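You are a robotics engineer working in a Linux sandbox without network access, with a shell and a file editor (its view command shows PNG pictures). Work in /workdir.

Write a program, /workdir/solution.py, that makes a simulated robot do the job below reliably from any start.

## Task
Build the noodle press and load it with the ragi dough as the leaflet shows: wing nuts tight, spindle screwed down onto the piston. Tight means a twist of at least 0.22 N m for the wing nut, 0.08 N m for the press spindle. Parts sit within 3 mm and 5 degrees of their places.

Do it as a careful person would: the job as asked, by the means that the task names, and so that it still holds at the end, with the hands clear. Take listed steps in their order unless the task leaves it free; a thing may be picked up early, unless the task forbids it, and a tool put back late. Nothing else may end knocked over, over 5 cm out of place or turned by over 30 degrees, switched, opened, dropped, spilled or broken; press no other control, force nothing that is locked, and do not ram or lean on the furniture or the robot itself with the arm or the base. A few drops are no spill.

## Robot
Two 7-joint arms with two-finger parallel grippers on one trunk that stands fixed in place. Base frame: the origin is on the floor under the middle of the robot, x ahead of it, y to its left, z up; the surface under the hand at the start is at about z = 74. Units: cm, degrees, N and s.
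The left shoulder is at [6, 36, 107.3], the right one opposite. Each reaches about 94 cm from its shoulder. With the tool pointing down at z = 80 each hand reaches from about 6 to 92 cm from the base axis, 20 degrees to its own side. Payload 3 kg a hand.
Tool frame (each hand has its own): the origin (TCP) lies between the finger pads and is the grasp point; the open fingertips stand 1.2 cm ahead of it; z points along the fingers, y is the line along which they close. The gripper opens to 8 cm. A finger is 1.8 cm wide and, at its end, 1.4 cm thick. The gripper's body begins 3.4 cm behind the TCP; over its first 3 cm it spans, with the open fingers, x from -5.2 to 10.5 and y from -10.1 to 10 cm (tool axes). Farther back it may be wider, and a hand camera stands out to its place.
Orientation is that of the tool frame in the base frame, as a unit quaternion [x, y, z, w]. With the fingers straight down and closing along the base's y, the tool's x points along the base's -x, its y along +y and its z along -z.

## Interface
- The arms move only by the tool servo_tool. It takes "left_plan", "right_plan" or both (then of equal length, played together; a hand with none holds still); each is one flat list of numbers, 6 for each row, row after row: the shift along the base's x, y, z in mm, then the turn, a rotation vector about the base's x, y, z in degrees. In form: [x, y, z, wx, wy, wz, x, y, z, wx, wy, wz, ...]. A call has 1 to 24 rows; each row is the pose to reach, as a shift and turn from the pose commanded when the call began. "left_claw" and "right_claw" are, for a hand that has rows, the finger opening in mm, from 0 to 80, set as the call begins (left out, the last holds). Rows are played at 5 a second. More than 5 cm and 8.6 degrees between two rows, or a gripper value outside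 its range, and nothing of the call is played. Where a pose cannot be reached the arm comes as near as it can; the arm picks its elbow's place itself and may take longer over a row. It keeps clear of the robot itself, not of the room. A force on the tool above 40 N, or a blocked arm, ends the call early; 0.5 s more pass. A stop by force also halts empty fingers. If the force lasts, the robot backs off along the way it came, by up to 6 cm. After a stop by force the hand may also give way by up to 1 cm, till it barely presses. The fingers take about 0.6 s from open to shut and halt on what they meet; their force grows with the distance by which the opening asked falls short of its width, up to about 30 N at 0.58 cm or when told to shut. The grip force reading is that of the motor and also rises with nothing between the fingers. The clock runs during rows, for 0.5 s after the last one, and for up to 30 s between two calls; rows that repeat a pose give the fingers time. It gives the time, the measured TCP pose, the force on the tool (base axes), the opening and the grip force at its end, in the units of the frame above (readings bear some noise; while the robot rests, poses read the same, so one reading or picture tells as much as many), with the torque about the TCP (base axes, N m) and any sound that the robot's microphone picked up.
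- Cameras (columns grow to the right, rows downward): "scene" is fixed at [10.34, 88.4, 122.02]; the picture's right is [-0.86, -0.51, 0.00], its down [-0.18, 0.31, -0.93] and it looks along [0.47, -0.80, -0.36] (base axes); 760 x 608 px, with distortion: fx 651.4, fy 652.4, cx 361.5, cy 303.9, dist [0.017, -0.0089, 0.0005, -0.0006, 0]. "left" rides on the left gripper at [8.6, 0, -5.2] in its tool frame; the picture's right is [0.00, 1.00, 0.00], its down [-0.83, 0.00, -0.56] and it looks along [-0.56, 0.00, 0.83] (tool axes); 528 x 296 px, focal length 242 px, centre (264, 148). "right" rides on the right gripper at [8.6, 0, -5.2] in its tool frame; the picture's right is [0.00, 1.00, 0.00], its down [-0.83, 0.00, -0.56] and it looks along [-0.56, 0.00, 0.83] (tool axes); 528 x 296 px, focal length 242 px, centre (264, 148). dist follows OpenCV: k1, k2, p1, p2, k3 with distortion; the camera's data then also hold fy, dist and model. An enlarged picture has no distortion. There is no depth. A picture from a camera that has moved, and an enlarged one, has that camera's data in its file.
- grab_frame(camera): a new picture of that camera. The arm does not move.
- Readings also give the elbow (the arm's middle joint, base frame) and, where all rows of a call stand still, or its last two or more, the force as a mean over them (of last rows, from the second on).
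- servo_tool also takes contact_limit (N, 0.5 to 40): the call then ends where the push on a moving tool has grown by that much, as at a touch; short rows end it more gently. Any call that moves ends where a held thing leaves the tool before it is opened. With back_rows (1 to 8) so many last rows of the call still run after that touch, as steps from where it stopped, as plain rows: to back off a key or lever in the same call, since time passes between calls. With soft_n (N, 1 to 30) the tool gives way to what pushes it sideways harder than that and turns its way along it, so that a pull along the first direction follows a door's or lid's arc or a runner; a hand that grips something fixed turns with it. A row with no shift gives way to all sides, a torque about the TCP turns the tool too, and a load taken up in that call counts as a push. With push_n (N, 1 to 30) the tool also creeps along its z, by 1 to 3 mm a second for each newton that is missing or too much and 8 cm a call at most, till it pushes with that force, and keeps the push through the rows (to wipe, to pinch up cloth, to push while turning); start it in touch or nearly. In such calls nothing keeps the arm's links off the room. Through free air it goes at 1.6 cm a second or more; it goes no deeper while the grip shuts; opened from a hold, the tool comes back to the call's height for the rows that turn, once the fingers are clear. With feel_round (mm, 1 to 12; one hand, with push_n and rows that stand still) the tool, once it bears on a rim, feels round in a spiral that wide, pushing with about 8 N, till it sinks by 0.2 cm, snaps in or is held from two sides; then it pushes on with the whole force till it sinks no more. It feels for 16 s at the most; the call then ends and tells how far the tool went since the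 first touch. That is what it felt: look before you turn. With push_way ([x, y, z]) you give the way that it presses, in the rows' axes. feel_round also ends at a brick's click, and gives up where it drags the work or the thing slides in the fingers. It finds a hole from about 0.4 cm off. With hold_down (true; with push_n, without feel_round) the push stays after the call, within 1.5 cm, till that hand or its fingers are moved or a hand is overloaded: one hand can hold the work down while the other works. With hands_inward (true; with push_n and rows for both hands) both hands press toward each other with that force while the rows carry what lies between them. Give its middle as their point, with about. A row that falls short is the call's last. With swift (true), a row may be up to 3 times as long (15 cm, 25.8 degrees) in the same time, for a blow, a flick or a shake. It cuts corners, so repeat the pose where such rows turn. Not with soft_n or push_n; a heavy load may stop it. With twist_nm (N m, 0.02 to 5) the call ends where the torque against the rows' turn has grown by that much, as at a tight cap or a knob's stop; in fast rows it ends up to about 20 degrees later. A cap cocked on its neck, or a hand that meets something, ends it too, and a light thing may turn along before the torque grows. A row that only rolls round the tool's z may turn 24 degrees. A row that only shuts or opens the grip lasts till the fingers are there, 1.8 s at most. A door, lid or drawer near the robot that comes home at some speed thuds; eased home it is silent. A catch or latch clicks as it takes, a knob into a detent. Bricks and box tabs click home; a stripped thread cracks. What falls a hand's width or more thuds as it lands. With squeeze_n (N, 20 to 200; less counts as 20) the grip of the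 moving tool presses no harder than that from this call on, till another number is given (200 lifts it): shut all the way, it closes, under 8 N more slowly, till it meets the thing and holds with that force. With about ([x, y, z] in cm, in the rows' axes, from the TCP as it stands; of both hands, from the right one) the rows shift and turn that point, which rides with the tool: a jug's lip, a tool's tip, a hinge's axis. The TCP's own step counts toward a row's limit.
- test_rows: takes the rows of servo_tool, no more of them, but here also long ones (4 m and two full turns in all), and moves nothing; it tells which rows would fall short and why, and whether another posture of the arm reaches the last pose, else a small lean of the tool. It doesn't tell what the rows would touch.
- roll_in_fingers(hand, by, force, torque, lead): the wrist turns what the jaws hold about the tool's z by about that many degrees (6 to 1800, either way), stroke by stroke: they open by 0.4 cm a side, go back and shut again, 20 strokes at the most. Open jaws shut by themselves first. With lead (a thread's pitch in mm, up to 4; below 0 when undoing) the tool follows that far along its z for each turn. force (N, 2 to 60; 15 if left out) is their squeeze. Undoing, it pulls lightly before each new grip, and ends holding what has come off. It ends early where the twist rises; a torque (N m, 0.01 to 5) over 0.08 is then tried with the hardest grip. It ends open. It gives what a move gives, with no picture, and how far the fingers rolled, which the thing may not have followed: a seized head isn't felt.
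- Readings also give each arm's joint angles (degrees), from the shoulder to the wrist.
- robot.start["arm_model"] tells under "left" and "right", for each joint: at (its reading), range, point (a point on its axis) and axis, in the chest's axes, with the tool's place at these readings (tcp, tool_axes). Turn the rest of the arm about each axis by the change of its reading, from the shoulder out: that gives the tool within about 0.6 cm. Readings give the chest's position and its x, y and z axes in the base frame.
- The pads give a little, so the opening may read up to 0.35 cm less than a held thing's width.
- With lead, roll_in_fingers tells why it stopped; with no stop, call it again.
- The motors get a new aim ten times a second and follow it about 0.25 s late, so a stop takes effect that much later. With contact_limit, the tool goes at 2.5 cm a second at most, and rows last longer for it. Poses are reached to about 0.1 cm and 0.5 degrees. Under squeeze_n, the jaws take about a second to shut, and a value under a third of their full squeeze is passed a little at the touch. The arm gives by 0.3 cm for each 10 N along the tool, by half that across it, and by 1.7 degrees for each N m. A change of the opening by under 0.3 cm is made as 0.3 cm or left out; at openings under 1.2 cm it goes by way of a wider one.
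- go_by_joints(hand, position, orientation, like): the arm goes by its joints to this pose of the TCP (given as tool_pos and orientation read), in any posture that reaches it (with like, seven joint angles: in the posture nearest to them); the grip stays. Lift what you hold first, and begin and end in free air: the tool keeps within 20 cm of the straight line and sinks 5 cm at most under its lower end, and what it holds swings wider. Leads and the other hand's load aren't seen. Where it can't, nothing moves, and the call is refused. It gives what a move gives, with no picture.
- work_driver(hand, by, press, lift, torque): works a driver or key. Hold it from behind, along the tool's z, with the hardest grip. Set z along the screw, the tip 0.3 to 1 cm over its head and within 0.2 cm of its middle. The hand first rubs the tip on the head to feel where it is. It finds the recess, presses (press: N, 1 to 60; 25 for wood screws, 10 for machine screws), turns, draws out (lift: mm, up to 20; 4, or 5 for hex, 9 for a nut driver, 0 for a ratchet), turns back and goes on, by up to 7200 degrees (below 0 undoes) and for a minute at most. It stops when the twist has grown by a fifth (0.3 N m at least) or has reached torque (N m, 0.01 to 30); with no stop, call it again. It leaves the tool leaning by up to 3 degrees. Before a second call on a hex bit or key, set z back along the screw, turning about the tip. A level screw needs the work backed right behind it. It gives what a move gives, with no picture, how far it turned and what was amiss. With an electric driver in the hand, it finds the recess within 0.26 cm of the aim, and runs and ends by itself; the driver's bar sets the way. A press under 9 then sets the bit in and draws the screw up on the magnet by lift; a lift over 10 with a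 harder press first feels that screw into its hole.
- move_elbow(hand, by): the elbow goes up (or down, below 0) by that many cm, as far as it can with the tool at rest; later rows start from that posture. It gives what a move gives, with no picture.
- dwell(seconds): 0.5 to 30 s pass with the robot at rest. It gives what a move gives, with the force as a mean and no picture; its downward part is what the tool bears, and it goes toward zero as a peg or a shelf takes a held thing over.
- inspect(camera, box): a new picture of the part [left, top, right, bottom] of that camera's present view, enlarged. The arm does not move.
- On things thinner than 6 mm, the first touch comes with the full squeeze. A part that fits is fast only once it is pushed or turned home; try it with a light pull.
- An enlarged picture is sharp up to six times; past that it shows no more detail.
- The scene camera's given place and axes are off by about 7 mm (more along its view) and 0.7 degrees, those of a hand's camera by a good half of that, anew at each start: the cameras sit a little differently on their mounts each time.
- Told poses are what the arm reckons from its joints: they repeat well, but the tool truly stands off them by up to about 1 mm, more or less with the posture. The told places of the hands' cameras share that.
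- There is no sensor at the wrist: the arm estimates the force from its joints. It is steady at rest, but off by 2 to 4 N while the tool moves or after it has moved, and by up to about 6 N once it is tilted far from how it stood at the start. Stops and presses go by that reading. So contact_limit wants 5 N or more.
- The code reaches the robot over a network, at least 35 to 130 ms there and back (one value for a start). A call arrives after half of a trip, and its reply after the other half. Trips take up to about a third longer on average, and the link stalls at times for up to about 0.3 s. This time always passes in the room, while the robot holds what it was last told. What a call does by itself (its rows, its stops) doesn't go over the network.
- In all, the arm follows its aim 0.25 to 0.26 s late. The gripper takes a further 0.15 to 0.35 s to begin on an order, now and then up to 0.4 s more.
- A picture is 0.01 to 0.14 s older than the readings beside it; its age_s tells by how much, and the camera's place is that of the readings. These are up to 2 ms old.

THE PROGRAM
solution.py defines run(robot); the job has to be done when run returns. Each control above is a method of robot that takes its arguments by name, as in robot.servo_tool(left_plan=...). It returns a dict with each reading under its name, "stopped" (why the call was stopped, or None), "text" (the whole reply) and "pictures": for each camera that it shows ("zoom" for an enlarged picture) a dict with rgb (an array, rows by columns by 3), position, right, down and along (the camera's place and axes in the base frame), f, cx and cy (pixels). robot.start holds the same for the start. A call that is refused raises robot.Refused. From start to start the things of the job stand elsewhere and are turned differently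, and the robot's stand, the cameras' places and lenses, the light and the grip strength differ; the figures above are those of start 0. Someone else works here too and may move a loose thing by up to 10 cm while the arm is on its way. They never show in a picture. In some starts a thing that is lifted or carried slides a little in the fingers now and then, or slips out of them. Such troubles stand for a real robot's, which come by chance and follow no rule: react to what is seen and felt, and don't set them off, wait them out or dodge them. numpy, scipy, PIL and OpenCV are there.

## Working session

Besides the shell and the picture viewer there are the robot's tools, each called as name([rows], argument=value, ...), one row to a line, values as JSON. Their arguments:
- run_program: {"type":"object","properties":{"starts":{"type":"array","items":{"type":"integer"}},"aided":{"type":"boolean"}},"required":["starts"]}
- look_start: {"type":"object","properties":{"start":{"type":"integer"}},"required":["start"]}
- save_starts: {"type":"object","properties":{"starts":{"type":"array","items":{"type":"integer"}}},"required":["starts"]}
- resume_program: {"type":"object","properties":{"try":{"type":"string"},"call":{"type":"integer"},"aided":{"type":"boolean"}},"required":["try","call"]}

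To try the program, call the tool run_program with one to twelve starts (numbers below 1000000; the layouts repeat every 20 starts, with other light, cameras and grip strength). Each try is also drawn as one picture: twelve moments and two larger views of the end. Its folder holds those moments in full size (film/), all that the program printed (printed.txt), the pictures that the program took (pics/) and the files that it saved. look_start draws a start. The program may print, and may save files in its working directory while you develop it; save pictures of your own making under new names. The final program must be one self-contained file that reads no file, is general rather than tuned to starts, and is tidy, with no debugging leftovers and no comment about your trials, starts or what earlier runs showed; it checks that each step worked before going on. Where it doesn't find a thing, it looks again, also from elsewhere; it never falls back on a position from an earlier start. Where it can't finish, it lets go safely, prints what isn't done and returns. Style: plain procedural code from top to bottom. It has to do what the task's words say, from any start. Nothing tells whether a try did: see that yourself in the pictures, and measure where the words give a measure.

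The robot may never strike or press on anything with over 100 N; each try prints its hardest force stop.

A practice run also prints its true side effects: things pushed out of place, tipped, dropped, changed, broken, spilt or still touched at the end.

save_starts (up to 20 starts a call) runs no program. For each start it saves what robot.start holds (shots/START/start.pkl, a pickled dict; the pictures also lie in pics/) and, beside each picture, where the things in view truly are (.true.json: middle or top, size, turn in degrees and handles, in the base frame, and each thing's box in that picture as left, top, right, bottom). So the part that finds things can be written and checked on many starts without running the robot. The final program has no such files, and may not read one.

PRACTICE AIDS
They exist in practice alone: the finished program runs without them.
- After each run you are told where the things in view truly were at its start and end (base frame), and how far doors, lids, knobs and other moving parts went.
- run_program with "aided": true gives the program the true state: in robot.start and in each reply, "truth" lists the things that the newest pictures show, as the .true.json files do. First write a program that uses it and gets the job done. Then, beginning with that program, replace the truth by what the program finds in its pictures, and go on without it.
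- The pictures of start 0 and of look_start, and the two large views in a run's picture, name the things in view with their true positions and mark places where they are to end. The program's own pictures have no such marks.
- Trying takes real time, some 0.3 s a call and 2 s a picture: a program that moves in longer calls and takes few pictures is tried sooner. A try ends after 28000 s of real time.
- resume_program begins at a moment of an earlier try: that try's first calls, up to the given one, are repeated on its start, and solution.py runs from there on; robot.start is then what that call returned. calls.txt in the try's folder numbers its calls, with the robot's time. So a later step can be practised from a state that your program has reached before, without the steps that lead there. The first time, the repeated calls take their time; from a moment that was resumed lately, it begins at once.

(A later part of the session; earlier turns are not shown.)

```bash
cd /workdir && cat src/e_move.py src/g_grip.py
```

```text
# ---------------------------------------------------------------- moving and looking

SHOULDERS = {"left": np.array([6, 36, 107.3]), "right": np.array([6, -36, 107.3])}
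SIDE = {"left": 1, "right": -1}
CAMERA = shift(8.6, 0, -5.2) @ turn(y=-34.26) @ turn(z=90)
TRAVEL = 22.0
HIGH = 35.0


def command(name, **arguments):
    reply = getattr(state["robot"], name)(**arguments)
    state["reading"] = {**state["reading"], **reply}
    return reply


def tool(hand):
    pose = shift(*state["reading"][hand + "_tool_pos"])
    pose[:3, :3] = Rotation.from_quat(state["reading"][hand + "_orientation"]).as_matrix()
    return pose


def gap(hand):
    return state["reading"][hand + "_finger_gap"]


def differs(a, b, length, angle):
    return np.linalg.norm(a[:3, 3] - b[:3, 3]) > length or np.linalg.norm(rotation_vector(inverse(a) @ b)) > angle


def aim(hand):
    """The pose that the arm was last sent to, from which rows count."""
    sent = state["aim"].get(hand)
    return tool(hand) if sent is None or differs(sent, tool(hand), 0.5, 2.5) else sent


def nearest_on(poses, pose):
    """The pose on the way through some poses that comes nearest to a given one."""
    way = [shift(*(b - a)[:3, 3] * t) @ a @ turn(*rotation_vector(inverse(a) @ b) * t)
           for a, b in zip(poses, poses[1:]) for t in np.linspace(0, 1, 21)]
    return min(way, key=lambda other: np.linalg.norm((other - pose)[:3] * [10, 10, 10, 1]))


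def plan_of(hand, poses):
    """Poses as rows for the robot. A turn of over half a circle goes on the same way round."""
    start, rows = aim(hand), [np.zeros(6)]
    for pose in poses:
        short = rotation_vector(pose @ inverse(start))
        angles = min(short, short - 360 * unit(short), key=lambda vector: np.linalg.norm(vector - rows[-1][3:]))
        rows.append(np.r_[10 * (pose[:3, 3] - start[:3, 3]), angles])
    return {hand + "_plan": [round(float(value), 3) for value in np.ravel(rows[1:])]}


def play(hand, poses, opening=None, **options):
    """Sends a hand through poses in one call. Gives why it was stopped, or None."""
    start = aim(hand)
    if opening is not None:
        options[hand + "_claw"] = float(np.clip(10 * opening, 0, 80))
    stopped = command("servo_tool", **plan_of(hand, poses), **options).get("stopped")
    state["aim"][hand] = nearest_on([start, *poses], tool(hand)) if stopped else poses[-1]
    if stopped and "row's line" not in stopped:
        state["aim"][hand] = None
    return stopped


def wrist_turn(hand, pose):
    """How far the last joint stands from the middle of its range, roughly, with the tool at this pose."""
    return wrap(heading(pose[:3, 1]) - 90 - heading(pose[:3, 3] - SHOULDERS[hand]) + 45 * SIDE[hand])


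def path(hand, start, end, step=4.0, angle=7.5, least=1):
    """Poses along a straight line, turning the way round that the wrist allows."""
    sweep = heading(end[:3, 3] - SHOULDERS[hand]) - heading(start[:3, 3] - SHOULDERS[hand])
    yaw = wrist_turn(hand, end) - wrist_turn(hand, start) + sweep
    rest = rotation_vector(inverse(start) @ turn(z=-yaw) @ end)
    offset = end[:3, 3] - start[:3, 3]
    count = int(np.ceil(max(least, np.linalg.norm(offset) / step, np.hypot(yaw, np.linalg.norm(rest)) / angle)))
    spin = shift(*-start[:3, 3]) @ start
    return [shift(*(start[:3, 3] + offset * t)) @ turn(z=yaw * t) @ spin @ turn(*(rest * t))
            for t in np.arange(1, count + 1) / count]


def path_through(hand, targets, step, angle=7.5):
    poses = [aim(hand)]
    for target in targets:
        poses += path(hand, poses[-1], target, step, angle)
    return poses[1:]


def move(hand, *targets, step=4.0, opening=None, **options):
    """Moves a hand along straight lines through the targets. Gives why it was stopped, or None."""
    poses = path_through(hand, [*targets, targets[-1]], step)
    for begin in range(0, len(poses), 22):
        rows = poses[begin:begin + 22]
        if differs(aim(hand), rows[0], 4.8, 8.4):
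            rows[:1] = path(hand, aim(hand), rows[0], step=4.5, angle=8.2)
        stopped = play(hand, rows, opening, **options) if len(rows) <= 24 else "out of reach"
        if stopped:
            return stopped
    return "out of reach" if differs(tool(hand), targets[-1], 0.8, 4) else None


def raised(pose, height):
    """The pose, moved straight up to at least this height over the table."""
    return shift(z=max(0.0, state["table"] + height - pose[2, 3])) @ pose


def clear_height(pose, points, margin, floor):
    """The height over the table at which the tool has these points of its own clear above all that is near them."""
    cloud, points = state["cloud"], apply(pose, points)
    middle = (points.min(0) + points.max(0))[:2] / 2
    near = np.linalg.norm(cloud[:, :2] - middle, axis=1) < np.linalg.norm(points[:, :2] - middle, axis=1).max() + margin
    return (cloud[near, 2] - state["table"] + 1.7).max(initial=floor) + pose[2, 3] - points[:, 2].min()


def outside(places):
    """How far level places lie outside the part of the table on which things were seen."""
    return (places @ state["room"][:, :2].T + state["room"][:, 2]).max(-1)


def way_round(hand, start, end, radius):
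    """Level places from one pose to another that keep a load of this radius over bare table where they can."""
    ends = np.array([start[:2, 3], end[:2, 3]])
    low, high = ends.min(0) - 26, ends.max(0) + 26
    grid = np.stack(np.meshgrid(*(np.arange(a, b + 2, 2.0) for a, b in zip(low, high)), indexing="ij"), -1)
    reach = np.linalg.norm(grid - SHOULDERS[hand][:2], axis=2)
    toll = (np.clip(radius + 3 - cKDTree(state["cloud"][:, :2]).query(grid)[0], 0, 4)
            + 3 * np.clip(radius + 12 - np.linalg.norm(grid - the("base")["pose"][:2, 3], axis=2), 0, None)
            + 5 * np.maximum(0, outside(grid) + 1)
            + 20 * np.maximum(0, np.maximum(29 - reach, reach - 73)))
    cell, goal = (tuple(np.round((point - low) / 2).astype(int)) for point in ends)
    steps = 2 * np.hypot(*np.mgrid[-1:2, -1:2])
    total = np.full(toll.shape, np.inf)
    total[goal] = 0
    for _ in range(2 * sum(toll.shape)):
        total = np.minimum(total, grey_erosion(total, structure=-steps, mode="constant", cval=np.inf) + toll)
    total, places = np.pad(total, 1, constant_values=np.inf), [ends[0]]
    while cell != goal:
        around = total[cell[0]:cell[0] + 3, cell[1]:cell[1] + 3] + np.where(steps, steps, np.inf)
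        cell = tuple(np.add(cell, np.unravel_index(around.argmin(), (3, 3))) - 1)
        places.append(grid[cell])
    return uniform_filter1d(np.array([*places, ends[1]]), 3, axis=0, mode="nearest")


def swing(hand, target):
    """Goes by the joints to high over a target. This puts the elbow on top and unwinds the shoulder."""
    move(hand, raised(aim(hand), HIGH))
    offset = (target[:3, 3] - SHOULDERS[hand])[:2]
    reach = float(np.clip(np.linalg.norm(offset), 32, 66))
    place = (*SHOULDERS[hand][:2] + reach * unit(offset), state["table"] + HIGH + 2)
    pose = pointing_down(place, heading(target[:3, 1]) - 90)
    posture = [-SIDE[hand] * heading(offset), 1.9 * (reach - 55), 0, 120, 0, 65, SIDE[hand] * wrist_turn(hand, pose) - 45]
    try:
        command("go_by_joints", hand=hand, position=pose[:3, 3].tolist(), like=posture,
                orientation=Rotation.from_matrix(pose[:3, :3]).as_quat().tolist())
        state["aim"][hand] = None
    except state["robot"].Refused:
        trace('REFUSED swing',hand,desc(aim(hand)),desc(pose),__import__('sys').exc_info()[1]) #D
        move(hand, pose)


def park(hand):
    pose = pointing_down((28, 60 * SIDE[hand], state["table"] + HIGH), 20 * SIDE[hand])
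    if differs(tool(hand), pose, 4, 10):
        swing(hand, pose)


def approach(hand, target):
    """Makes this the working hand, with the other one out of its way, and swings it near a far target if it is empty."""
    if state["working"] != hand:
        park(HANDS[hand == "left"])
        state["working"] = hand
    wound = abs(state["reading"][hand + "_joint angles"][2]) > 25
    if not state["held"] and (wound or distance(tool(hand), target) > 22):
        swing(hand, target)


def travel(hand, target, opening=None, load=None):
    """Goes up, across and down to a pose. A load is carried low and round other things. Gives why it stopped, or None."""
    approach(hand, target)
    state["cloud"] = cloud_of([thing for thing in state["things"] if thing is not state["held"]])
    start, tips = aim(hand), np.vstack([solid["corners"] for solid in fingers(gap(hand))])
    poses = [start, *path(hand, start, target)]
    if load is not None:
        places = way_round(hand, start, target, np.linalg.norm(apply(start, load)[:, :2] - start[:2, 3], axis=1).max())
        poses = [start, *path(hand, start, target, least=len(places))]
        along = [np.interp(np.linspace(0, 1, len(poses)), np.linspace(0, 1, len(places)), line) for line in places.T]
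        poses = [shift(*(place - pose[:2, 3])) @ pose for place, pose in zip(np.transpose(along), poses)]
    below, floor = (tips, 9.5) if load is None else (np.vstack([tips, load]), 2.6)
    heights = [max(clear_height(pose, below, 2, floor), clear_height(pose, HAND_CORNERS, 1 + lean(pose) / 5, floor))
               for pose in poses] if state["things"] else [HIGH] * len(poses)
    heights = maximum_filter1d(heights, 3 if load is not None else 2 * len(poses))
    poses = [shift(z=state["table"] + height - pose[2, 3]) @ pose if load is not None else raised(pose, height)
             for pose, height in zip(poses, heights)]
    stopped = move(hand, *poses, step=4.2 if load is None else 3.0, opening=opening)
    if abs(state["reading"][hand + "_joint angles"][2]) > 45: trace('elbow',state["reading"][hand + "_joint angles"],state["reading"][hand + "_elbow"],arm_joints(hand, aim(hand))[1]) #D
    return move(hand, target, step=3.0) if stopped in (None, "out of reach") else stopped


def set_fingers(hand, opening, **options):
    return play(hand, [aim(hand)] * 3, opening, **options)


def photograph(hand, point=None, size=None):
    """A picture from a hand's camera: all of its view, or enlarged to this size round a point."""
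    if point is None:
        raw = command("grab_frame", camera=hand)["pictures"][hand]
    else:
        lens = state["lens"][hand]
        local = apply(inverse(tool(hand) @ CAMERA @ state["mount"][hand]), point)
        whole = np.array(lens["rgb"].shape[1::-1])
        half = whole / 2 * np.clip(size * lens["f"] / max(local[2], 1) / whole[1], 1 / 6, 1)
        middle = np.clip([lens["cx"], lens["cy"]] + lens["f"] * local[:2] / max(local[2], 1), half, whole - half)
        corners = [int(round(value)) for value in (*(middle - half), *(middle + half))]
        raw = command("inspect", camera=hand, box=corners)["pictures"]["zoom"]
    picture = prepared(raw, hand)
    picture["blockers"] = [({"solids": fingers(gap(hand), 0.15), "middle": np.zeros(3), "radius": 9}, tool(hand))]
    return picture


def viewpoint(point, away, yaw, slant):
    """The tool pose from which its camera looks at a point from this far away, slanted from the vertical."""
    pose = pointing_down((0, 0, 0), yaw, 34.26 - slant) @ CAMERA
    return shift(*(np.asarray(point) - pose[:3, 3] - away * pose[:3, 2])) @ pose @ inverse(CAMERA)


# ---------------------------------------------------------------- keeping clear

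def arm_joints(hand, pose):
    """Where the wrist and the elbow will be, roughly, with the tool at this pose."""
    shoulder, back = SHOULDERS[hand], pose[:3, 3] - 20.7 * pose[:3, 2]
    wrist = back
    for _ in range(2):
        line = wrist - shoulder
        length = np.linalg.norm(line)
        along = (length ** 2 + 32.7 ** 2 - 39.3 ** 2) / (2 * length)
        elbow = shoulder + along * unit(line) + np.sqrt(max(0, 32.7 ** 2 - along ** 2)) * unit(np.cross(line, np.cross([0, 0, 1], line)))
        wrist = back + 8.8 * unit(np.cross(pose[:3, 2], np.cross(elbow - back, pose[:3, 2])))
    return wrist, elbow


def spare_reach(hand, pose):
    return 72 - np.linalg.norm(arm_joints(hand, pose)[0] - SHOULDERS[hand])


def reachable(hand, pose, margin=2.0):
    if any(hand == other and not differs(pose, far, 3, 25) for other, far in state["beyond"]):
        return False
    return margin < spare_reach(hand, pose) < 51 and abs(wrist_turn(hand, pose)) < 140


def confirmed(hand, *poses):
    """Asks the robot whether a hand gets to these poses in turn, from above. One that it doesn't is remembered."""
    approach(hand, poses[0])
    targets = [raised(aim(hand), 12)]
    for pose in poses:
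        targets += [raised(pose, 12), pose, raised(pose, 12)]
        if "fall short" in command("test_rows", **plan_of(hand, path_through(hand, targets, 200, 90)))["text"]:
            state["beyond"].append((hand, pose))
            return False
    return True


def gap_to_line(points, a, b):
    part = np.clip((points - a) @ (b - a) / ((b - a) @ (b - a) + 1e-9), 0, 1)
    return np.linalg.norm(points - a - part[:, None] * (b - a), axis=1)


def cloud_of(things):
    return np.vstack([np.zeros((0, 3)), *(apply(thing["pose"], CLOUDS[thing["kind"]]) for thing in things)])


def clearance(hand, pose, solids, cloud):
    """The least distance, up to 2 cm, of a hand and forearm from the table and from a cloud of points.

    It counts the way straight down to the pose as well. The fingers may come close to the table.
    """
    least = min(2.0, *(apply(pose, solid["corners"])[:, 2].min() - state["table"] + 0.3 for solid in HAND_BODY))
    wrist, elbow = arm_joints(hand, pose)
    bulge = wrist - 8.5 * SIDE[hand] * unit(np.cross(pose[:3, 2], elbow - wrist))
    least = min(least, min(wrist[2], bulge[2]) - 7 - state["table"])
    if least < 0.15:
        return float(least)
    high = cloud[cloud[:, 2] > min(wrist[2], bulge[2]) - 12]
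    head = pose[:3, 3] - 24 * pose[:3, 2]
    for ends in ((wrist, bulge), (wrist, head), (wrist, elbow), (bulge, elbow)) if len(high) else ():
        least = min(least, gap_to_line(high, *ends).min() - 5.5 - lean(pose) / 15)
    near = cloud[np.linalg.norm(cloud[:, :2] - (pose[:3, 3] - 8 * pose[:3, 2])[:2], axis=1) < 14 + 0.2 * lean(pose)]
    for rise in (0, 1.5, 3, 5, 8):
        local = apply(inverse(shift(z=rise) @ pose), near[near[:, 2] > pose[2, 3] + rise - 4])
        for solid in solids:
            inside = ((local > solid["corners"].min(0) - least) & (local < solid["corners"].max(0) + least)).all(1)
            if inside.any():
                least = min(least, gap_to(solid, local[inside]).min())
        if least < 0:
            break
    return float(least)


# ---------------------------------------------------------------- choosing grips

# For parts gripped from above across their axis: the height of the grip and their width there.
ACROSS = {"leg": (5.0, 2.3), "sleeve": (5.5, 1.8), "barrel": (5.6, 5.46), "die": (1.6, 4.72), "dough": (2.7, 3.84),
          "piston": (3.0, 1.56), "head plate": (2.15, 3.4)}
# For parts that lie on their side: the same, and how far from upright they may be let go.
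SIDEWAYS = {"leg": (4.5, 2.3, 0), "sleeve": (5.2, 1.8, 0), "barrel": (4.6, 5.46, 0), "dough": (2.0, 3.84, 10),
            "piston": (2.3, 1.56, 26), "wing nut": (1.55, 4.14, 26), "spindle": (5.3, 1.4, 0)}
REVERSIBLE = ("leg", "sleeve", "dough")
SYMMETRY = {"cradle": 120, "head plate": 120, "wing nut": 180, "spindle": 180}
PLAY = 1.6


def grips(kind):
    """The tool poses, in a part's own frame, in which it goes into the press, each with the width between the pads."""
    if kind in ACROSS:
        height, width = ACROSS[kind]
        return [(pointing_down((0, 0, height), yaw), width) for yaw in range(0, SYMMETRY.get(kind, 15), 15)]
    if kind == "dish":
        return [(shift(4.78, 0, 2.25) @ turn(y=24) @ pointing_down((0, 0, 0), side), 0.3) for side in (90, -90)]
    if kind == "cradle":
        return [(turn(z=a) @ pointing_down((3.4, 0, 1.3), side), 1.2) for a in (45, 60, 75) for side in (90, -90)]
    if kind == "wing nut":
        return [(pointing_down((0, 0, 1.55), 0), 1.76)]
    return [(pointing_down((0, 0, SPINDLE_BAR + 0.3), 0), 1.96)]


def alike(kind, pose):
    """All the poses in which a part looks as it does in this one."""
    return [pose @ turn(z=a) for a in range(0, 360, SYMMETRY.get(kind, 15))]


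def reversed_pose(kind, pose):
    return pose @ shift(z=2 * SHAPES[kind]["middle"][2]) @ turn(x=180)


def stood(pose, short=0.0):
    """The pose, turned the shortest way until its z axis is this far from pointing up."""
    angle = np.degrees(np.arccos(np.clip(pose[2, 2], -1, 1))) - short
    return shift(*pose[:3, 3]) @ turn(*unit(np.cross(pose[:3, 2], UP)) * angle) @ shift(*-pose[:3, 3]) @ pose


def rested(kind, pose, spot):
    """The pose, shifted to rest on the table with its middle over a spot. An upright spindle rests in its block."""
    corners = apply(pose, np.vstack([solid["corners"] for solid in SHAPES[kind]["solids"]]))
    floor = state["table"] + (SOCKET if kind == "spindle" and lean(pose) < 45 else 0)
    return shift(*(spot - middle_of(kind, pose)[:2]), floor - corners[:, 2].min()) @ pose


def merit(hand, pose, opening, cloud):
    """How good a tool pose is: its clearance, less for a stretched arm or a wrist turned far. Below zero it won't do."""
    if not reachable(hand, pose) or not reachable(hand, raised(pose, TRAVEL), 1):
        return -1.0
    room = clearance(hand, pose, HAND_BODY + fingers(opening), cloud) - 0.15
    ahead = wrap(heading(pose[:3, 1]) - 90 - heading(pose[:3, 3] - SHOULDERS[hand]))
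    ease = (1 - abs(ahead) / 720) * np.clip((spare_reach(hand, pose) - 1.5) / 7, 0.05, 1)
    return room if room < 0 else min(room, 1.5) * ease


def best_pose(hand, poses, opening, cloud):
    return max(((merit(hand, pose, opening, cloud), pose) for pose in poses), key=first, default=(-1.0, None))


def route(thing, seat):
    """The best way to take an upright part straight to its seat: hand, tool poses at both ends and width. Or None."""
    kind, cloud, options = thing["kind"], cloud_of(apart_from(thing)), []
    for hand in HANDS:
        for grip, width in grips(kind):
            near, start = best_pose(hand, [pose @ grip for pose in alike(kind, thing["pose"])], width + PLAY, cloud)
            ends = [shift(z=0.6) @ raised(pose @ grip, LOWEST.get(kind, 0)) for pose in alike(kind, seat)]
            far, end = best_pose(hand, ends, width + 1, cloud) if near > 0 else (-1, None)
            options.append((min(near, far) * (near + far + 4), hand, start, end, width))
    best = max(options, key=first)
    return best[1:] if best[0] > 0 else None


def finger_height(pose, opening):
    return min(apply(pose, solid["corners"])[:, 2].min() for solid in fingers(opening)) - state["table"]


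def side_grips(kind, pose):
    """Grips on a part that lies or leans: a cost, the tool pose, the width, and the part with its upper end named."""
    height, width, _ = SIDEWAYS[kind]
    length = 1.45 if kind == "wing nut" else 2 * SHAPES[kind]["middle"][2]
    ends = [pose, reversed_pose(kind, pose)] if kind in REVERSIBLE else [pose]
    pinches = [(abs(roll) / 30, end, height, yaw, roll, width)
               for end in ends for yaw in (0, 180) for roll in ((0,) if kind == "wing nut" else (0, 18, -18))]
    if length < 8 - PLAY and kind != "dough":
        pinches += [(0.5 + abs(skew) / 50, pose, length / 2, yaw + skew, 0, length + abs(skew) / 40)
                    for yaw in (90, -90) for skew in (0, 14, -14, 28, -28) if abs(skew) * length < 100]
    for cost, end, level, yaw, roll, span in pinches:
        over = pointing_down(apply(end, [0, 0, level]), heading(end[:3, 2]) + yaw) @ turn(x=roll)
        for tilt, back in product((0, -13, 13, -23, 23, -37, 37, -46, 46), (0.3, 0.7)):
            start = over @ turn(y=tilt) @ shift(z=-back)
            lift = max(0.0, 0.15 - finger_height(start, span + PLAY))
            if lift + back < 0.95:
                yield cost + abs(tilt) / 500 + (back - 0.3) / 2, shift(z=lift) @ start, span, end


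def holds(thing):
    """Ways to take a part and set it down again: a cost, the tool pose, the width, and how the part is let go."""
    kind, pose = thing["kind"], thing["pose"]
    if pose[2, 2] > 0.8:
        return [(abs(tilt) / 40, shift(z=abs(tilt) / 90) @ same @ grip @ turn(y=tilt), width, 0, pose)
                for grip, width in grips(kind) for same in alike(kind, pose) for tilt in (0, -14, 14, -26, 26, 40)]
    if kind not in SIDEWAYS:
        return []
    return [(cost + (2 if short == 90 else short / 100), start, width, short, end)
            for cost, start, width, end in side_grips(kind, pose)
            for short in (0, 10, 18, 26, 90) if short == 90 or short <= SIDEWAYS[kind][2] and width == SIDEWAYS[kind][1]]


def free_spots(thing, cloud):
    """Places among the things on the table, the roomiest first, where both hands reach if they can."""
    spots = np.array(list(product(np.arange(*WORK_AREA[:2], 1.5), np.arange(*WORK_AREA[2:], 1.5))))
    spots = spots[outside(spots) < 0]
    room = cKDTree(cloud[:, :2]).query(spots)[0] - SHAPES[thing["kind"]]["radius"]
    far = np.max([np.linalg.norm(spots - SHOULDERS[hand][:2], axis=1) for hand in HANDS], axis=0)
    chosen = []
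    for i in np.argsort(0.25 * np.maximum(far, 70) - np.minimum(room, 9)):
        if room[i] > 1.5 and all(np.linalg.norm(spots[i] - spot) > 5 for spot in chosen):
            chosen.append(spots[i])
    return chosen[:25]


def resting_place(hand, thing, grip, lie, width, seat=None):
    """The tool pose that sets a part down, tilted as it is in lie, where it can be taken on to its seat. Or None."""
    kind, around = thing["kind"], cloud_of(others_than(thing))
    upright = lean(lie) < 45
    for spot in [the("block")["pose"][:2, 3]] if kind == "spindle" and upright else free_spots(thing, around):
        parts = [rested(kind, turn(z=yaw) @ lie, spot) for yaw in range(0, 360, 20)]
        parts = [part for part in parts if upright or abs(wrap(heading(part[:3, 2]) - 180)) < 30]
        good, end = best_pose(hand, [part @ inverse(grip) for part in parts], width + PLAY, around)
        if good > 0.05 and (seat is None or not upright or route({**thing, "pose": stood(end @ grip)}, seat)):
            return end
    return None


def fits_table(kind, grip, lie, width):
    """Whether a hand stays off the table, and off the part itself, when it sets down a part that is tilted so."""
    end = rested(kind, lie, np.zeros(2)) @ inverse(grip)
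    return (apply(end, HAND_CORNERS)[:, 2].min() > state["table"] and finger_height(end, width) > 0.02
            and apply(end, [0, 0, -20.7])[2] > state["table"] + 8
            and gap_to(HAND_BODY[0], apply(grip, CLOUDS[kind])).min() > 0.2)


def relay(thing, seat):
    """A way to set a part down, upright if it can be, where it is easier to take: hand, tool poses and width. Or None."""
    kind, cloud, options = thing["kind"], cloud_of(apart_from(thing)), []
    for cost, start, width, short, part in sorted(holds(thing), key=first):
        if len(options) > 40 or options and cost > min(map(first, options)) + 3:
            break
        grip, lie = inverse(start) @ part, stood(part, short)
        cost += max(0.0, lean(lie @ inverse(grip)) - 55) / 100
        for hand in HANDS if fits_table(kind, grip, lie, width) else ():
            good = merit(hand, start, width + PLAY, cloud)
            if good > 0:
                options.append((cost - min(good, 0.6) + (hand != state["working"]) / 100, hand, start, width, grip, lie))
    for cost, hand, start, width, grip, lie in sorted(options, key=first):
        end = resting_place(hand, thing, grip, lie, width, seat)
        if end is not None:
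            trace('relay',kind,hand,'cost %.2f lean %.0f tool %.0f>%.0f width %.1f'%(cost,lean(lie),lean(start),lean(end),width),end[:3,3]) #D
            thing["pose"] = start @ grip
            return hand, start, end, width
    return None
```

```bash
cd /workdir && cat src/c_fit.py src/f_survey.py; cat dev/dbg.py; cat dev/x17.py
```

```text
# ---------------------------------------------------------------- fitting shapes to pictures

TINT = 1.0


def prepared(raw, hand):
    """A picture with its camera's told pose and a smoothed, logarithmic copy to look for edges in."""
    told = shift(*raw["position"])
    told[:3, :3] = Rotation.from_matrix(np.array([raw["right"], raw["down"], raw["along"]]).T).as_matrix()
    smooth = cv2.GaussianBlur(np.log(raw["rgb"].astype(np.float32) + 25), (0, 0), 1.0)
    smooth += TINT * (smooth - smooth.mean(2, keepdims=True))
    grain = float(np.median(np.linalg.norm(smooth[:, 2:] - smooth[:, :-2], axis=2))) / 2
    return {"hand": hand, "told": told, "rgb": raw["rgb"], "smooth": smooth, "faint": max(0.008, 3 * grain),
            "f": raw["f"], "centre": np.array([raw["cx"], raw["cy"]]), "blockers": []}


def camera(picture):
    return picture["told"] @ state["mount"][picture["hand"]]


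def project(picture, points):
    """The pixels and depths of points."""
    local = apply(inverse(camera(picture)), points)
    depth = np.maximum(local[..., 2:], 0.5)
    return picture["centre"] + picture["f"] * local[..., :2] / depth, depth[..., 0]


def in_frame(picture, pixels, border=3):
    height, width = picture["rgb"].shape[:2]
    return ((pixels > border) & (pixels < [width - border, height - border])).all(-1)


def sample(image, pixels):
    pixels = (pixels - 0.5).astype(np.float32)
    return cv2.remap(image, pixels[..., 0], pixels[..., 1], cv2.INTER_LINEAR, borderMode=cv2.BORDER_REPLICATE)


def hidden(form, pose, eye, points, shrink):
    """Which of the points a shape hides from the eye."""
    eye, points = apply(inverse(pose), eye), apply(inverse(pose), points)
    rays = unit(points - eye)
    offset = form["middle"] - eye
    near = np.flatnonzero(offset @ offset - (rays @ offset) ** 2 < (form["radius"] + 0.3) ** 2)
    result = np.zeros(len(points), bool)
    for solid in form["solids"] if len(near) else ():
        planes = solid["planes"]
        start = planes[:, :3] @ eye + planes[:, 3] + shrink
        end = points[near] @ planes[:, :3].T + planes[:, 3] + shrink
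        crossing = start / np.where(np.abs(start - end) < 1e-9, 1e-9, start - end)
        enters = np.where(start > 0, np.where(end > 0, 2.0, crossing), 0.0).max(1)
        leaves = np.where((start <= 0) & (end > 0), crossing, 1.0).min(1)
        result[near[enters < leaves]] = True
    return result


def outline_of(form, eye):
    """The edge points of a shape that show from an eye, given in the shape's own frame."""
    edges = form["edges"]
    toward = eye - edges[:, :3]
    first, second = (edges[:, 6:9] * toward).sum(1) > 0, (edges[:, 9:12] * toward).sum(1) > 0
    edges = edges[(first != second) | (first & second & (edges[:, 12] > 0))]
    return edges[~hidden(form, np.eye(4), eye, edges[:, :3], 0.025)]


def visible_edges(picture, form, pose, blockers=()):
    """The edge points of a shape that a picture can show, and their directions, in the base frame."""
    eye = camera(picture)[:3, 3]
    edges = outline_of(form, apply(inverse(pose), eye))
    points, directions = apply(pose, edges[:, :3]), edges[:, 3:6] @ pose[:3, :3].T
    keep = in_frame(picture, project(picture, points)[0])
    for other, other_pose in [*picture["blockers"], *blockers]:
        if keep.any():
            keep[keep] = ~hidden(other, other_pose, eye, points[keep], 0.025)
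    return points[keep], directions[keep]


def edge_normals(picture, points, directions):
    pixels, depth = project(picture, points)
    along = unit(project(picture, points + 0.01 * directions)[0] - pixels)
    return pixels, depth, along, np.c_[-along[:, 1], along[:, 0]]


def match_edges(picture, points, directions, reach):
    """Looks across each expected edge for a real one, no farther than reach.

    Gives for each point the way across the edge in space, how far the real edge lies that way,
    whether there is one, and the size of a pixel there.
    """
    pixels, depth, along, across = edge_normals(picture, points, directions)
    pixel = depth / picture["f"]
    span = max(2.5, reach / np.median(pixel))
    steps = np.arange(-span - 1, span + 1.01, 0.5)
    lines = pixels[:, None] + across[:, None] * steps[:, None]
    before, middle, after = (sample(picture["smooth"], lines + k * along[:, None]) for k in (-1.5, 0, 1.5))
    profile = (before + middle + after) / 3
    slope = np.linalg.norm(profile[:, 2:] - profile[:, :-2], axis=2)
    drift = np.linalg.norm(after - before, axis=2)[:, 2:-2] / 3
    strength, steps = slope[:, 1:-1], steps[2:-2]
    peaks = (strength >= slope[:, 2:]) & (strength > slope[:, :-2]) & (strength > picture["faint"])
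    peaks &= drift < 0.5 * strength
    merit = np.where(peaks, np.sqrt(np.minimum(strength, 0.1)) * np.exp(-(steps / span) ** 2), 0)
    best, rows = merit.argmax(1), np.arange(len(points))
    a, b, c = (slope[rows, best + k] for k in range(3))
    offset = steps[best] + np.clip(0.25 * (a - c) / np.minimum(a - 2 * b + c, -1e-9), -0.25, 0.25)
    ray = (pixels - picture["centre"]) / picture["f"]
    way = np.c_[across, -(across * ray).sum(1)] @ camera(picture)[:3, :3].T
    return way, offset * pixel, merit.max(1) > 0, pixel


def edge_equations(picture, form, pose, reach, blockers=()):
    """Weighted equations way * movement = offset for the edge points of a shape in one picture."""
    points, directions = visible_edges(picture, form, pose, blockers)
    if len(points) < 8:
        return np.zeros((0, 3)), np.zeros((0, 3)), np.zeros(0), np.zeros(0), np.zeros(0, bool)
    way, offset, found, pixel = match_edges(picture, points, directions, reach)
    noise = 0.015 + 0.4 * pixel
    weight = found / (1 + (offset / np.maximum(0.4 * reach, noise)) ** 2) ** 2 / noise ** 2
    return points, way, offset, weight * min(1.0, 40 / len(points)), found & (np.abs(offset) < 0.04 + pixel)


def rigid_rows(points, way, frame):
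    """How a small shift and turn (in degrees) of a frame moves points along their ways."""
    axes = frame[:3, :3]
    return np.c_[way @ axes, np.radians(np.cross(points - frame[:3, 3], way) @ axes)]


def moved(pose, frame, step):
    return frame @ shift(*step[:3]) @ turn(*step[3:]) @ inverse(frame) @ pose


def fit(pictures, form, guess, freedom, reach=0.4, frame=None, blockers=()):
    """Fits a shape to pictures. Gives its pose and the share of its edges that were matched.

    Freedom is how far the guess may be off along and about the axes of the frame.
    """
    frame = shift(*guess[:3, 3]) if frame is None else frame
    prior = np.diag(1 / np.square(freedom))
    total, matched = np.zeros(6), []
    for share in (1, 1, 0.6, 0.6, 0.35, 0.2, 0.1):
        pose = moved(guess, frame, total)
        normal, pull, matched = prior.copy(), -prior @ total, []
        for picture in pictures:
            points, way, offset, weight, good = edge_equations(picture, form, pose, reach * share, blockers)
            rows = rigid_rows(points, way, frame @ shift(*total[:3]))
            normal += rows.T @ (rows * weight[:, None])
            pull += rows.T @ (offset * weight)
            matched.extend(good)
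        if len(matched) < 20:
            return guess, 0.0
        total += np.linalg.solve(normal, pull)
    return moved(guess, frame, total), float(np.mean(matched))


def share_of(result):
    return result[1]


def best_shift(pictures, form, pose, shifts, step):
    """Tries a shape at these shifts of a pose. Gives the best pose and the contrast across its edges there."""
    contrast, count = np.zeros(len(shifts)), np.zeros(len(shifts))
    for picture in pictures:
        edges = outline_of(form, apply(inverse(pose), camera(picture)[:3, 3]))
        edges = edges[::1 + len(edges) // 200]
        for other, other_pose in picture["blockers"]:
            edges = edges[~hidden(other, other_pose, camera(picture)[:3, 3], apply(pose, edges[:, :3]), 0.025)]
        if len(edges) < 8:
            continue
        points = apply(pose, edges[:, :3])
        _, depth, _, across = edge_normals(picture, points, edges[:, 3:6] @ pose[:3, :3].T)
        pixels = project(picture, points + shifts[:, None])[0]
        width = max(1.0, 0.7 * step * picture["f"] / float(np.median(depth)))
        smooth = cv2.GaussianBlur(picture["smooth"], (0, 0), 0.5 * width)
        change = np.linalg.norm(sample(smooth, pixels + width * across) - sample(smooth, pixels - width * across), axis=2)
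        shown = in_frame(picture, pixels)
        contrast += (shown * change / (change + 0.1)).sum(1)
        count += shown.sum(1)
    score = contrast / (count + 0.2 * count.max() + 1)
    return shift(*shifts[score.argmax()]) @ pose, float(score.max())


def slid(pictures, form, pose, reach):
    """The pose, shifted level by up to reach to where the pictures' edges match the shape's best."""
    line = np.linspace(-reach, reach, 25)
    return best_shift(pictures, form, pose, np.array([(x, y, 0) for x in line for y in line]), reach / 12)[0]


def calibrate(hand, sightings):
    """Finds how a hand's camera sits on its mount, from (picture, fitted pose) pairs of the press base.

    Each picture may be off by a small shift of its own, as the arm's posture errs. Gives the base's pose.
    """
    count = 12 + 3 * len(sightings)
    prior = np.diag(1 / np.square([0.6, 0.6, 0.6, 0.4, 0.4, 0.4, 2, 2, 0.1, 0.05, 0.05, 10] + [0.04] * (count - 12)))
    first = sightings[0][1]
    frame = shift(first[0, 3], first[1, 3], state["table"])
    guess = frame @ turn(z=heading(first[:3, 0]))
    matches = [edge_equations(picture, SHAPES["base"], pose, 0.05) for picture, pose in sightings]
    total = np.zeros(count)
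    for _ in range(4):
        mount = shift(*total[:3]) @ turn(*total[3:6])
        normal, pull = prior.copy(), -prior @ total
        for i, ((picture, pose), (points, way, offset, weight, _)) in enumerate(zip(sightings, matches)):
            own = slice(12 + 3 * i, 15 + 3 * i)
            base = shift(*total[own]) @ moved(guess, frame, total[6:12])
            base = base @ turn(z=120 * round(rotation_vector(inverse(base) @ pose)[2] / 120))
            expected = apply(camera(picture) @ inverse(picture["told"] @ mount) @ base @ inverse(pose), points)
            rows = np.zeros((len(points), count))
            rows[:, :6] = -rigid_rows(points, way, camera(picture))
            rows[:, 6:12] = rigid_rows(points, way, frame)
            rows[:, own] = way
            normal += rows.T @ (rows * weight[:, None])
            pull += rows.T @ ((offset - (way * (expected - points)).sum(1)) * weight)
        total += np.linalg.solve(normal, pull)
    state["mount"][hand] = shift(*total[:3]) @ turn(*total[3:6])
    return moved(guess, frame, total[6:12])


# ---------------------------------------------------------------- getting to know the table

def survey(offset=0.0):
    """Pictures of the whole table from above, by both hands."""
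    pictures = []
    rows = [(30, 0, 35), (37, 14, 29), (41, 25, 29), (42, 37, 29)]
    for hand, ys in (("right", (0, -28)), ("left", (56, 28))):
        for y in ys:
            for x, slant, size in rows:
                eye = np.array([x, y + offset, state["table"] + 47])
                pose = viewpoint(eye, 0, 0, slant)
                travel(hand, pose, opening=8)
                pictures.append(photograph(hand, apply(pose @ CAMERA, [0, 0, 47]), size))
            rows.reverse()
    return pictures


def sight_base(picture, guess, reach, sweep):
    """Fits the base to one picture: its disc first, then its rods, turned by up to sweep from the guess."""
    starts = [slid([picture], DISC, shift(z=rise) @ guess, reach) for rise in (-1, -0.5, 0, 0.5, 1)]
    pose = max((fit([picture], DISC, start, [1, 1, 1, 0.1, 0.1, 0.01], 0.4) for start in starts), key=share_of)[0]
    nudges = np.array([(x, y, 0) for x in (-0.12, 0, 0.12) for y in (-0.12, 0, 0.12)])
    turned = [best_shift([picture], POSTS, pose @ turn(z=yaw), nudges, 0.15) for yaw in np.arange(-sweep, sweep, 1.5)]
    pose = max(turned, key=share_of)[0]
    return max((fit([picture], SHAPES["base"], pose, [1, 1, 1, 0.5, 0.5, 5], reach) for reach in (0.3, 0.7)), key=share_of)


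def calibrate_hand(hand, base):
    """Looks at the base from several sides to learn how the hand's camera sits. Gives the base's pose."""
    middle = base[:3, 3] + [0, 0, 8.5]
    ahead = heading(middle - SHOULDERS[hand])
    pictures = []
    for yaw, slant in ((0, 34), (-55, 42), (55, 42), (90, 25), (-90, 25), (0, 8), (0, 50)):
        poses = [viewpoint(middle, away, ahead + yaw, slant) for away in (31, 35, 40)]
        poses = [pose for pose in poses if reachable(hand, pose, 2) and pose[2, 3] > state["table"] + 22]
        if poses:
            travel(hand, poses[0])
            pictures.append(photograph(hand, middle, 25))
    fits = [sight_base(picture, base, 1.8, 60) for picture in pictures]
    for _ in range(2):
        good = [(picture, pose) for picture, (pose, share) in zip(pictures, fits)
                if share > max(0.6, max(map(share_of, fits)) - 0.12)]
        if not good:
            return None
        base = calibrate(hand, good)
        fits = [fit([picture], SHAPES["base"], base, [0.3, 0.3, 0.3, 0.2, 0.2, 1], 0.3) for picture in pictures]
    trace('calib',hand,len(good),len(pictures),' | '.join(str(np.r_[(inverse(base)@p)[:3,3],q]) for p,q in fits)) #D
    return base


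def missing(kind):
    return COUNTS.get(kind, 1) - sum(thing["kind"] == kind for thing in state["things"])


def take_stock(pictures, thorough):
    """Adds to the known things what is still missing and shows in the pictures."""
    for kind in filter(missing, RESTS):
        for share, pose in find(pictures, kind, state["things"], rests=RESTS[kind][:None if thorough else 1])[:missing(kind)]:
            trace(kind,desc(pose),'%.2f'%share) #D
            if share > 0.45:
                state["things"].append({"kind": kind, "pose": pose, "missed": []})
                if kind in HOLDERS:
                    state["things"].append({"kind": HOLDERS[kind], "pose": shift(*pose[:2, 3], state["table"])})


def find_base(pictures):
    """Adds the press base to the known things, and calibrates both hands' cameras on it."""
    seen = [item for picture in pictures for item in candidates(picture, "base", RESTS["base"][0], WORK_AREA)]
    base = max(seen, key=first, default=(0, None))[1]
    for hand in reversed(HANDS):
        base = None if base is None else calibrate_hand(hand, base)
        if base is not None: trace(hand,'mount',desc(state['mount'][hand]),'base',desc(base)) #D
    if base is not None:
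        state["things"].append({"kind": "base", "pose": base, "place": np.eye(4)})


def get_to_know():
    """Finds the things on the table, looking again from elsewhere while some are missing. Says whether all were found."""
    for offset in (0, 12, -12):
        pictures = survey(offset)
        if missing("base"):
            find_base(pictures)
        if not missing("base"):
            take_stock(pictures, thorough=offset != 0)
        if not any(map(missing, RESTS)):
            places = [thing["pose"][:2, 3] for thing in state["things"]]
            state["room"] = ConvexHull(places).equations
            return True
    print("Not found:", ", ".join(filter(missing, RESTS)))
    return False


import pickle,time,sys,os
np.set_printoptions(precision=2,suppress=True,linewidth=200)
_log=[]
def trace(*a):
    with open('trace.txt','a') as f: print('[%d %.0f]'%(state.get('calls',0),state['reading']['clock']),*a,file=f)
def desc(p): return '%6.2f %6.2f %6.2f rv %s'%(*p[:3,3],np.round(rotation_vector(p),2))
_command=command
def command(name,**k):
    r=_command(name,**k); state['calls']=state.get('calls',0)+1
    if r.get('stopped'): trace('STOP',r['stopped'][:100])
    e=extra(r)
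    if name not in('inspect','grab_frame') and e and 'every row is' not in e: trace('   >',name,e[:200])
    return r
def extra(r):
    return ' | '.join(l for l in r['text'].split('\n') if l and not l.startswith(('stopped in','left_','right_','left j','right j','chest','clock','truth')))
def show(h,tag=''):
    r=state['reading']; p=tool(h)
    trace(tag,'p',p[:3,3],'rv',rotation_vector(p@np.diag([-1.,1,-1,1])),'F',r[h+'_ft_force'],'Tz',r[h+'_wrist_torque'][2],'gap',r[h+'_finger_gap'],r[h+'_finger_force'])
def save(name):
    pickle.dump({k:v for k,v in state.items() if k not in('robot','lens')},open(name+'.pkl','wb')); trace('saved',name,'at call',state['calls'])
def restore(robot,path):
    state.update(pickle.load(open(path,'rb'))); state['robot']=robot
    state['lens']={h:dict(rgb=np.zeros((296,528,3)),f=241.9,cx=264,cy=148) for h in HANDS}
    if os.path.exists(os.path.dirname(path)+'/pics/000_left.json'):
        import json
        for h in HANDS: state['lens'][h]['f']=json.load(open(os.path.dirname(path)+f'/pics/000_{h}.json'))['f']
def overlay(pic,items,name,blockers=()):
    im=cv2.resize(pic['rgb'][:,:,::-1],None,fx=2,fy=2,interpolation=cv2.INTER_CUBIC).copy()
    for form,pose in items:
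        P,_,_,_,good=edge_equations(pic,form,pose,0.05,[b for b in [*items,*blockers] if b[1] is not pose])
        for u,g in zip(project(pic,P)[0],good):
            cv2.circle(im,(int((u[0]*2-.5)*16),int((u[1]*2-.5)*16)),14,(0,255,0) if g else (0,0,255),-1,cv2.LINE_AA,4)
    cv2.imwrite('o%04d_%s.jpg'%(state['calls'],name.replace(' ','_')),im)
NAMES={'press base':'base','steel noodle dish':'dish','barrel cradle':'cradle','head plate':'head plate','press barrel':'barrel','noodle die':'die','ragi dough':'dough','brass piston':'piston','black press leg':'leg','steel press sleeve':'sleeve','wing nut':'wing nut','press spindle':'spindle'}
_command2=command
def command(name,**k):
    r=_command2(name,**k)
    if r.get('truth'): state['truth']=r['truth']
    return r
def true_error(kind,pose,frame):
    if 'truth' not in state: return ''
    mid=apply(pose,SHAPES[kind]['middle'])
    ts=[t for t in state['truth'] if NAMES.get(t.get('name'))==kind]
    if not ts: return 'no truth'
    t=min(ts,key=lambda t:np.linalg.norm(t['centre']-mid))
    return 'TRUE err %s in tool %s tilt %s/%.1f'%((t['centre']-mid)@frame[:3,:3],apply(inverse(frame),t['centre']),t.get('tilt'),lean(pose))

_look_for=look_for
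def look_for(thing):
    near=thing['pose'][:3,3].copy()
    r=_look_for(thing)
    trace('LOOKED',thing['kind'],r,'near',near,'est',apply(thing['pose'],SHAPES[thing['kind']]['middle']),'%.0f'%lean(thing['pose']),[(t['centre'],t.get('tilt')) for t in state.get('truth',[]) if NAMES.get(t.get('name'))==thing['kind']])
    return r

_command3=command
def command(name,**k):
    r=_command3(name,**k)
    seen=state.setdefault('seen',{})
    for t in r.get('truth') or []:
        key=t.get('id') or t.get('name'); c=np.array(t['centre'])
        old=seen.setdefault(key,[])
        if not any(np.linalg.norm(c-o)<1.0 for o in old):
            held=state.get('held')
            n=COUNTS.get(NAMES.get(t.get('name')),1)
            if len(old)>=n and not (held and held['kind']==NAMES.get(t.get('name'))) and not (state['things'] and np.linalg.norm(c[:2]-the('base')['pose'][:2,3])<8): trace('MOVED',key,c,t.get('tilt'),'was',old[:3])
            old.append(c)
    return r
_centre=centre_in_mouth
def centre_in_mouth(hand):
    _centre(hand)
    kind=state['held']['kind']
    if kind=='die':

        off=tool(hand)[:3,:3]@np.array(OFFSET)
        goal=tool(hand)[:2,3]+off[:2]
        for _ in range(10):
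            if np.linalg.norm(goal - tool(hand)[:2, 3]) > 0.03: play(hand, [shift(*0.6 * (goal - tool(hand)[:2, 3])) @ aim(hand)] * 2)
        trace('offset left',goal-tool(hand)[:2,3]); state['fr']=tool(hand)
def run(robot):
    restore(robot,PKL); state['reading']={**state['reading'],**robot.start}; state['aim']={}
    install(*STEPS[6])
    c=the('base')['pose'][:3,3]+[0,0,BARREL+1]
    for pic in views_of(c,20,((0,0),)):
        pic=photograph(state['working'],c,8)
        b,s1=fit([pic],SHAPES['barrel'],the('barrel')['pose'],[.3,.3,.3,.1,.1,.1],0.25)
        d,s2=fit([pic],SHAPES['die'],b@shift(z=.3),[.3,.3,.1,1,1,1],0.25,blockers=[(BARREL_WALL,b)])
        overlay(pic,[(SHAPES['die'],d)],'after'); trace('LANDED',(d-b)[:3,3]@state['fr'][:3,:3],s1,s2)
PKL='/workdir/runs/033_start11/s05.pkl'; OFFSET=[0,0.15,0]
```

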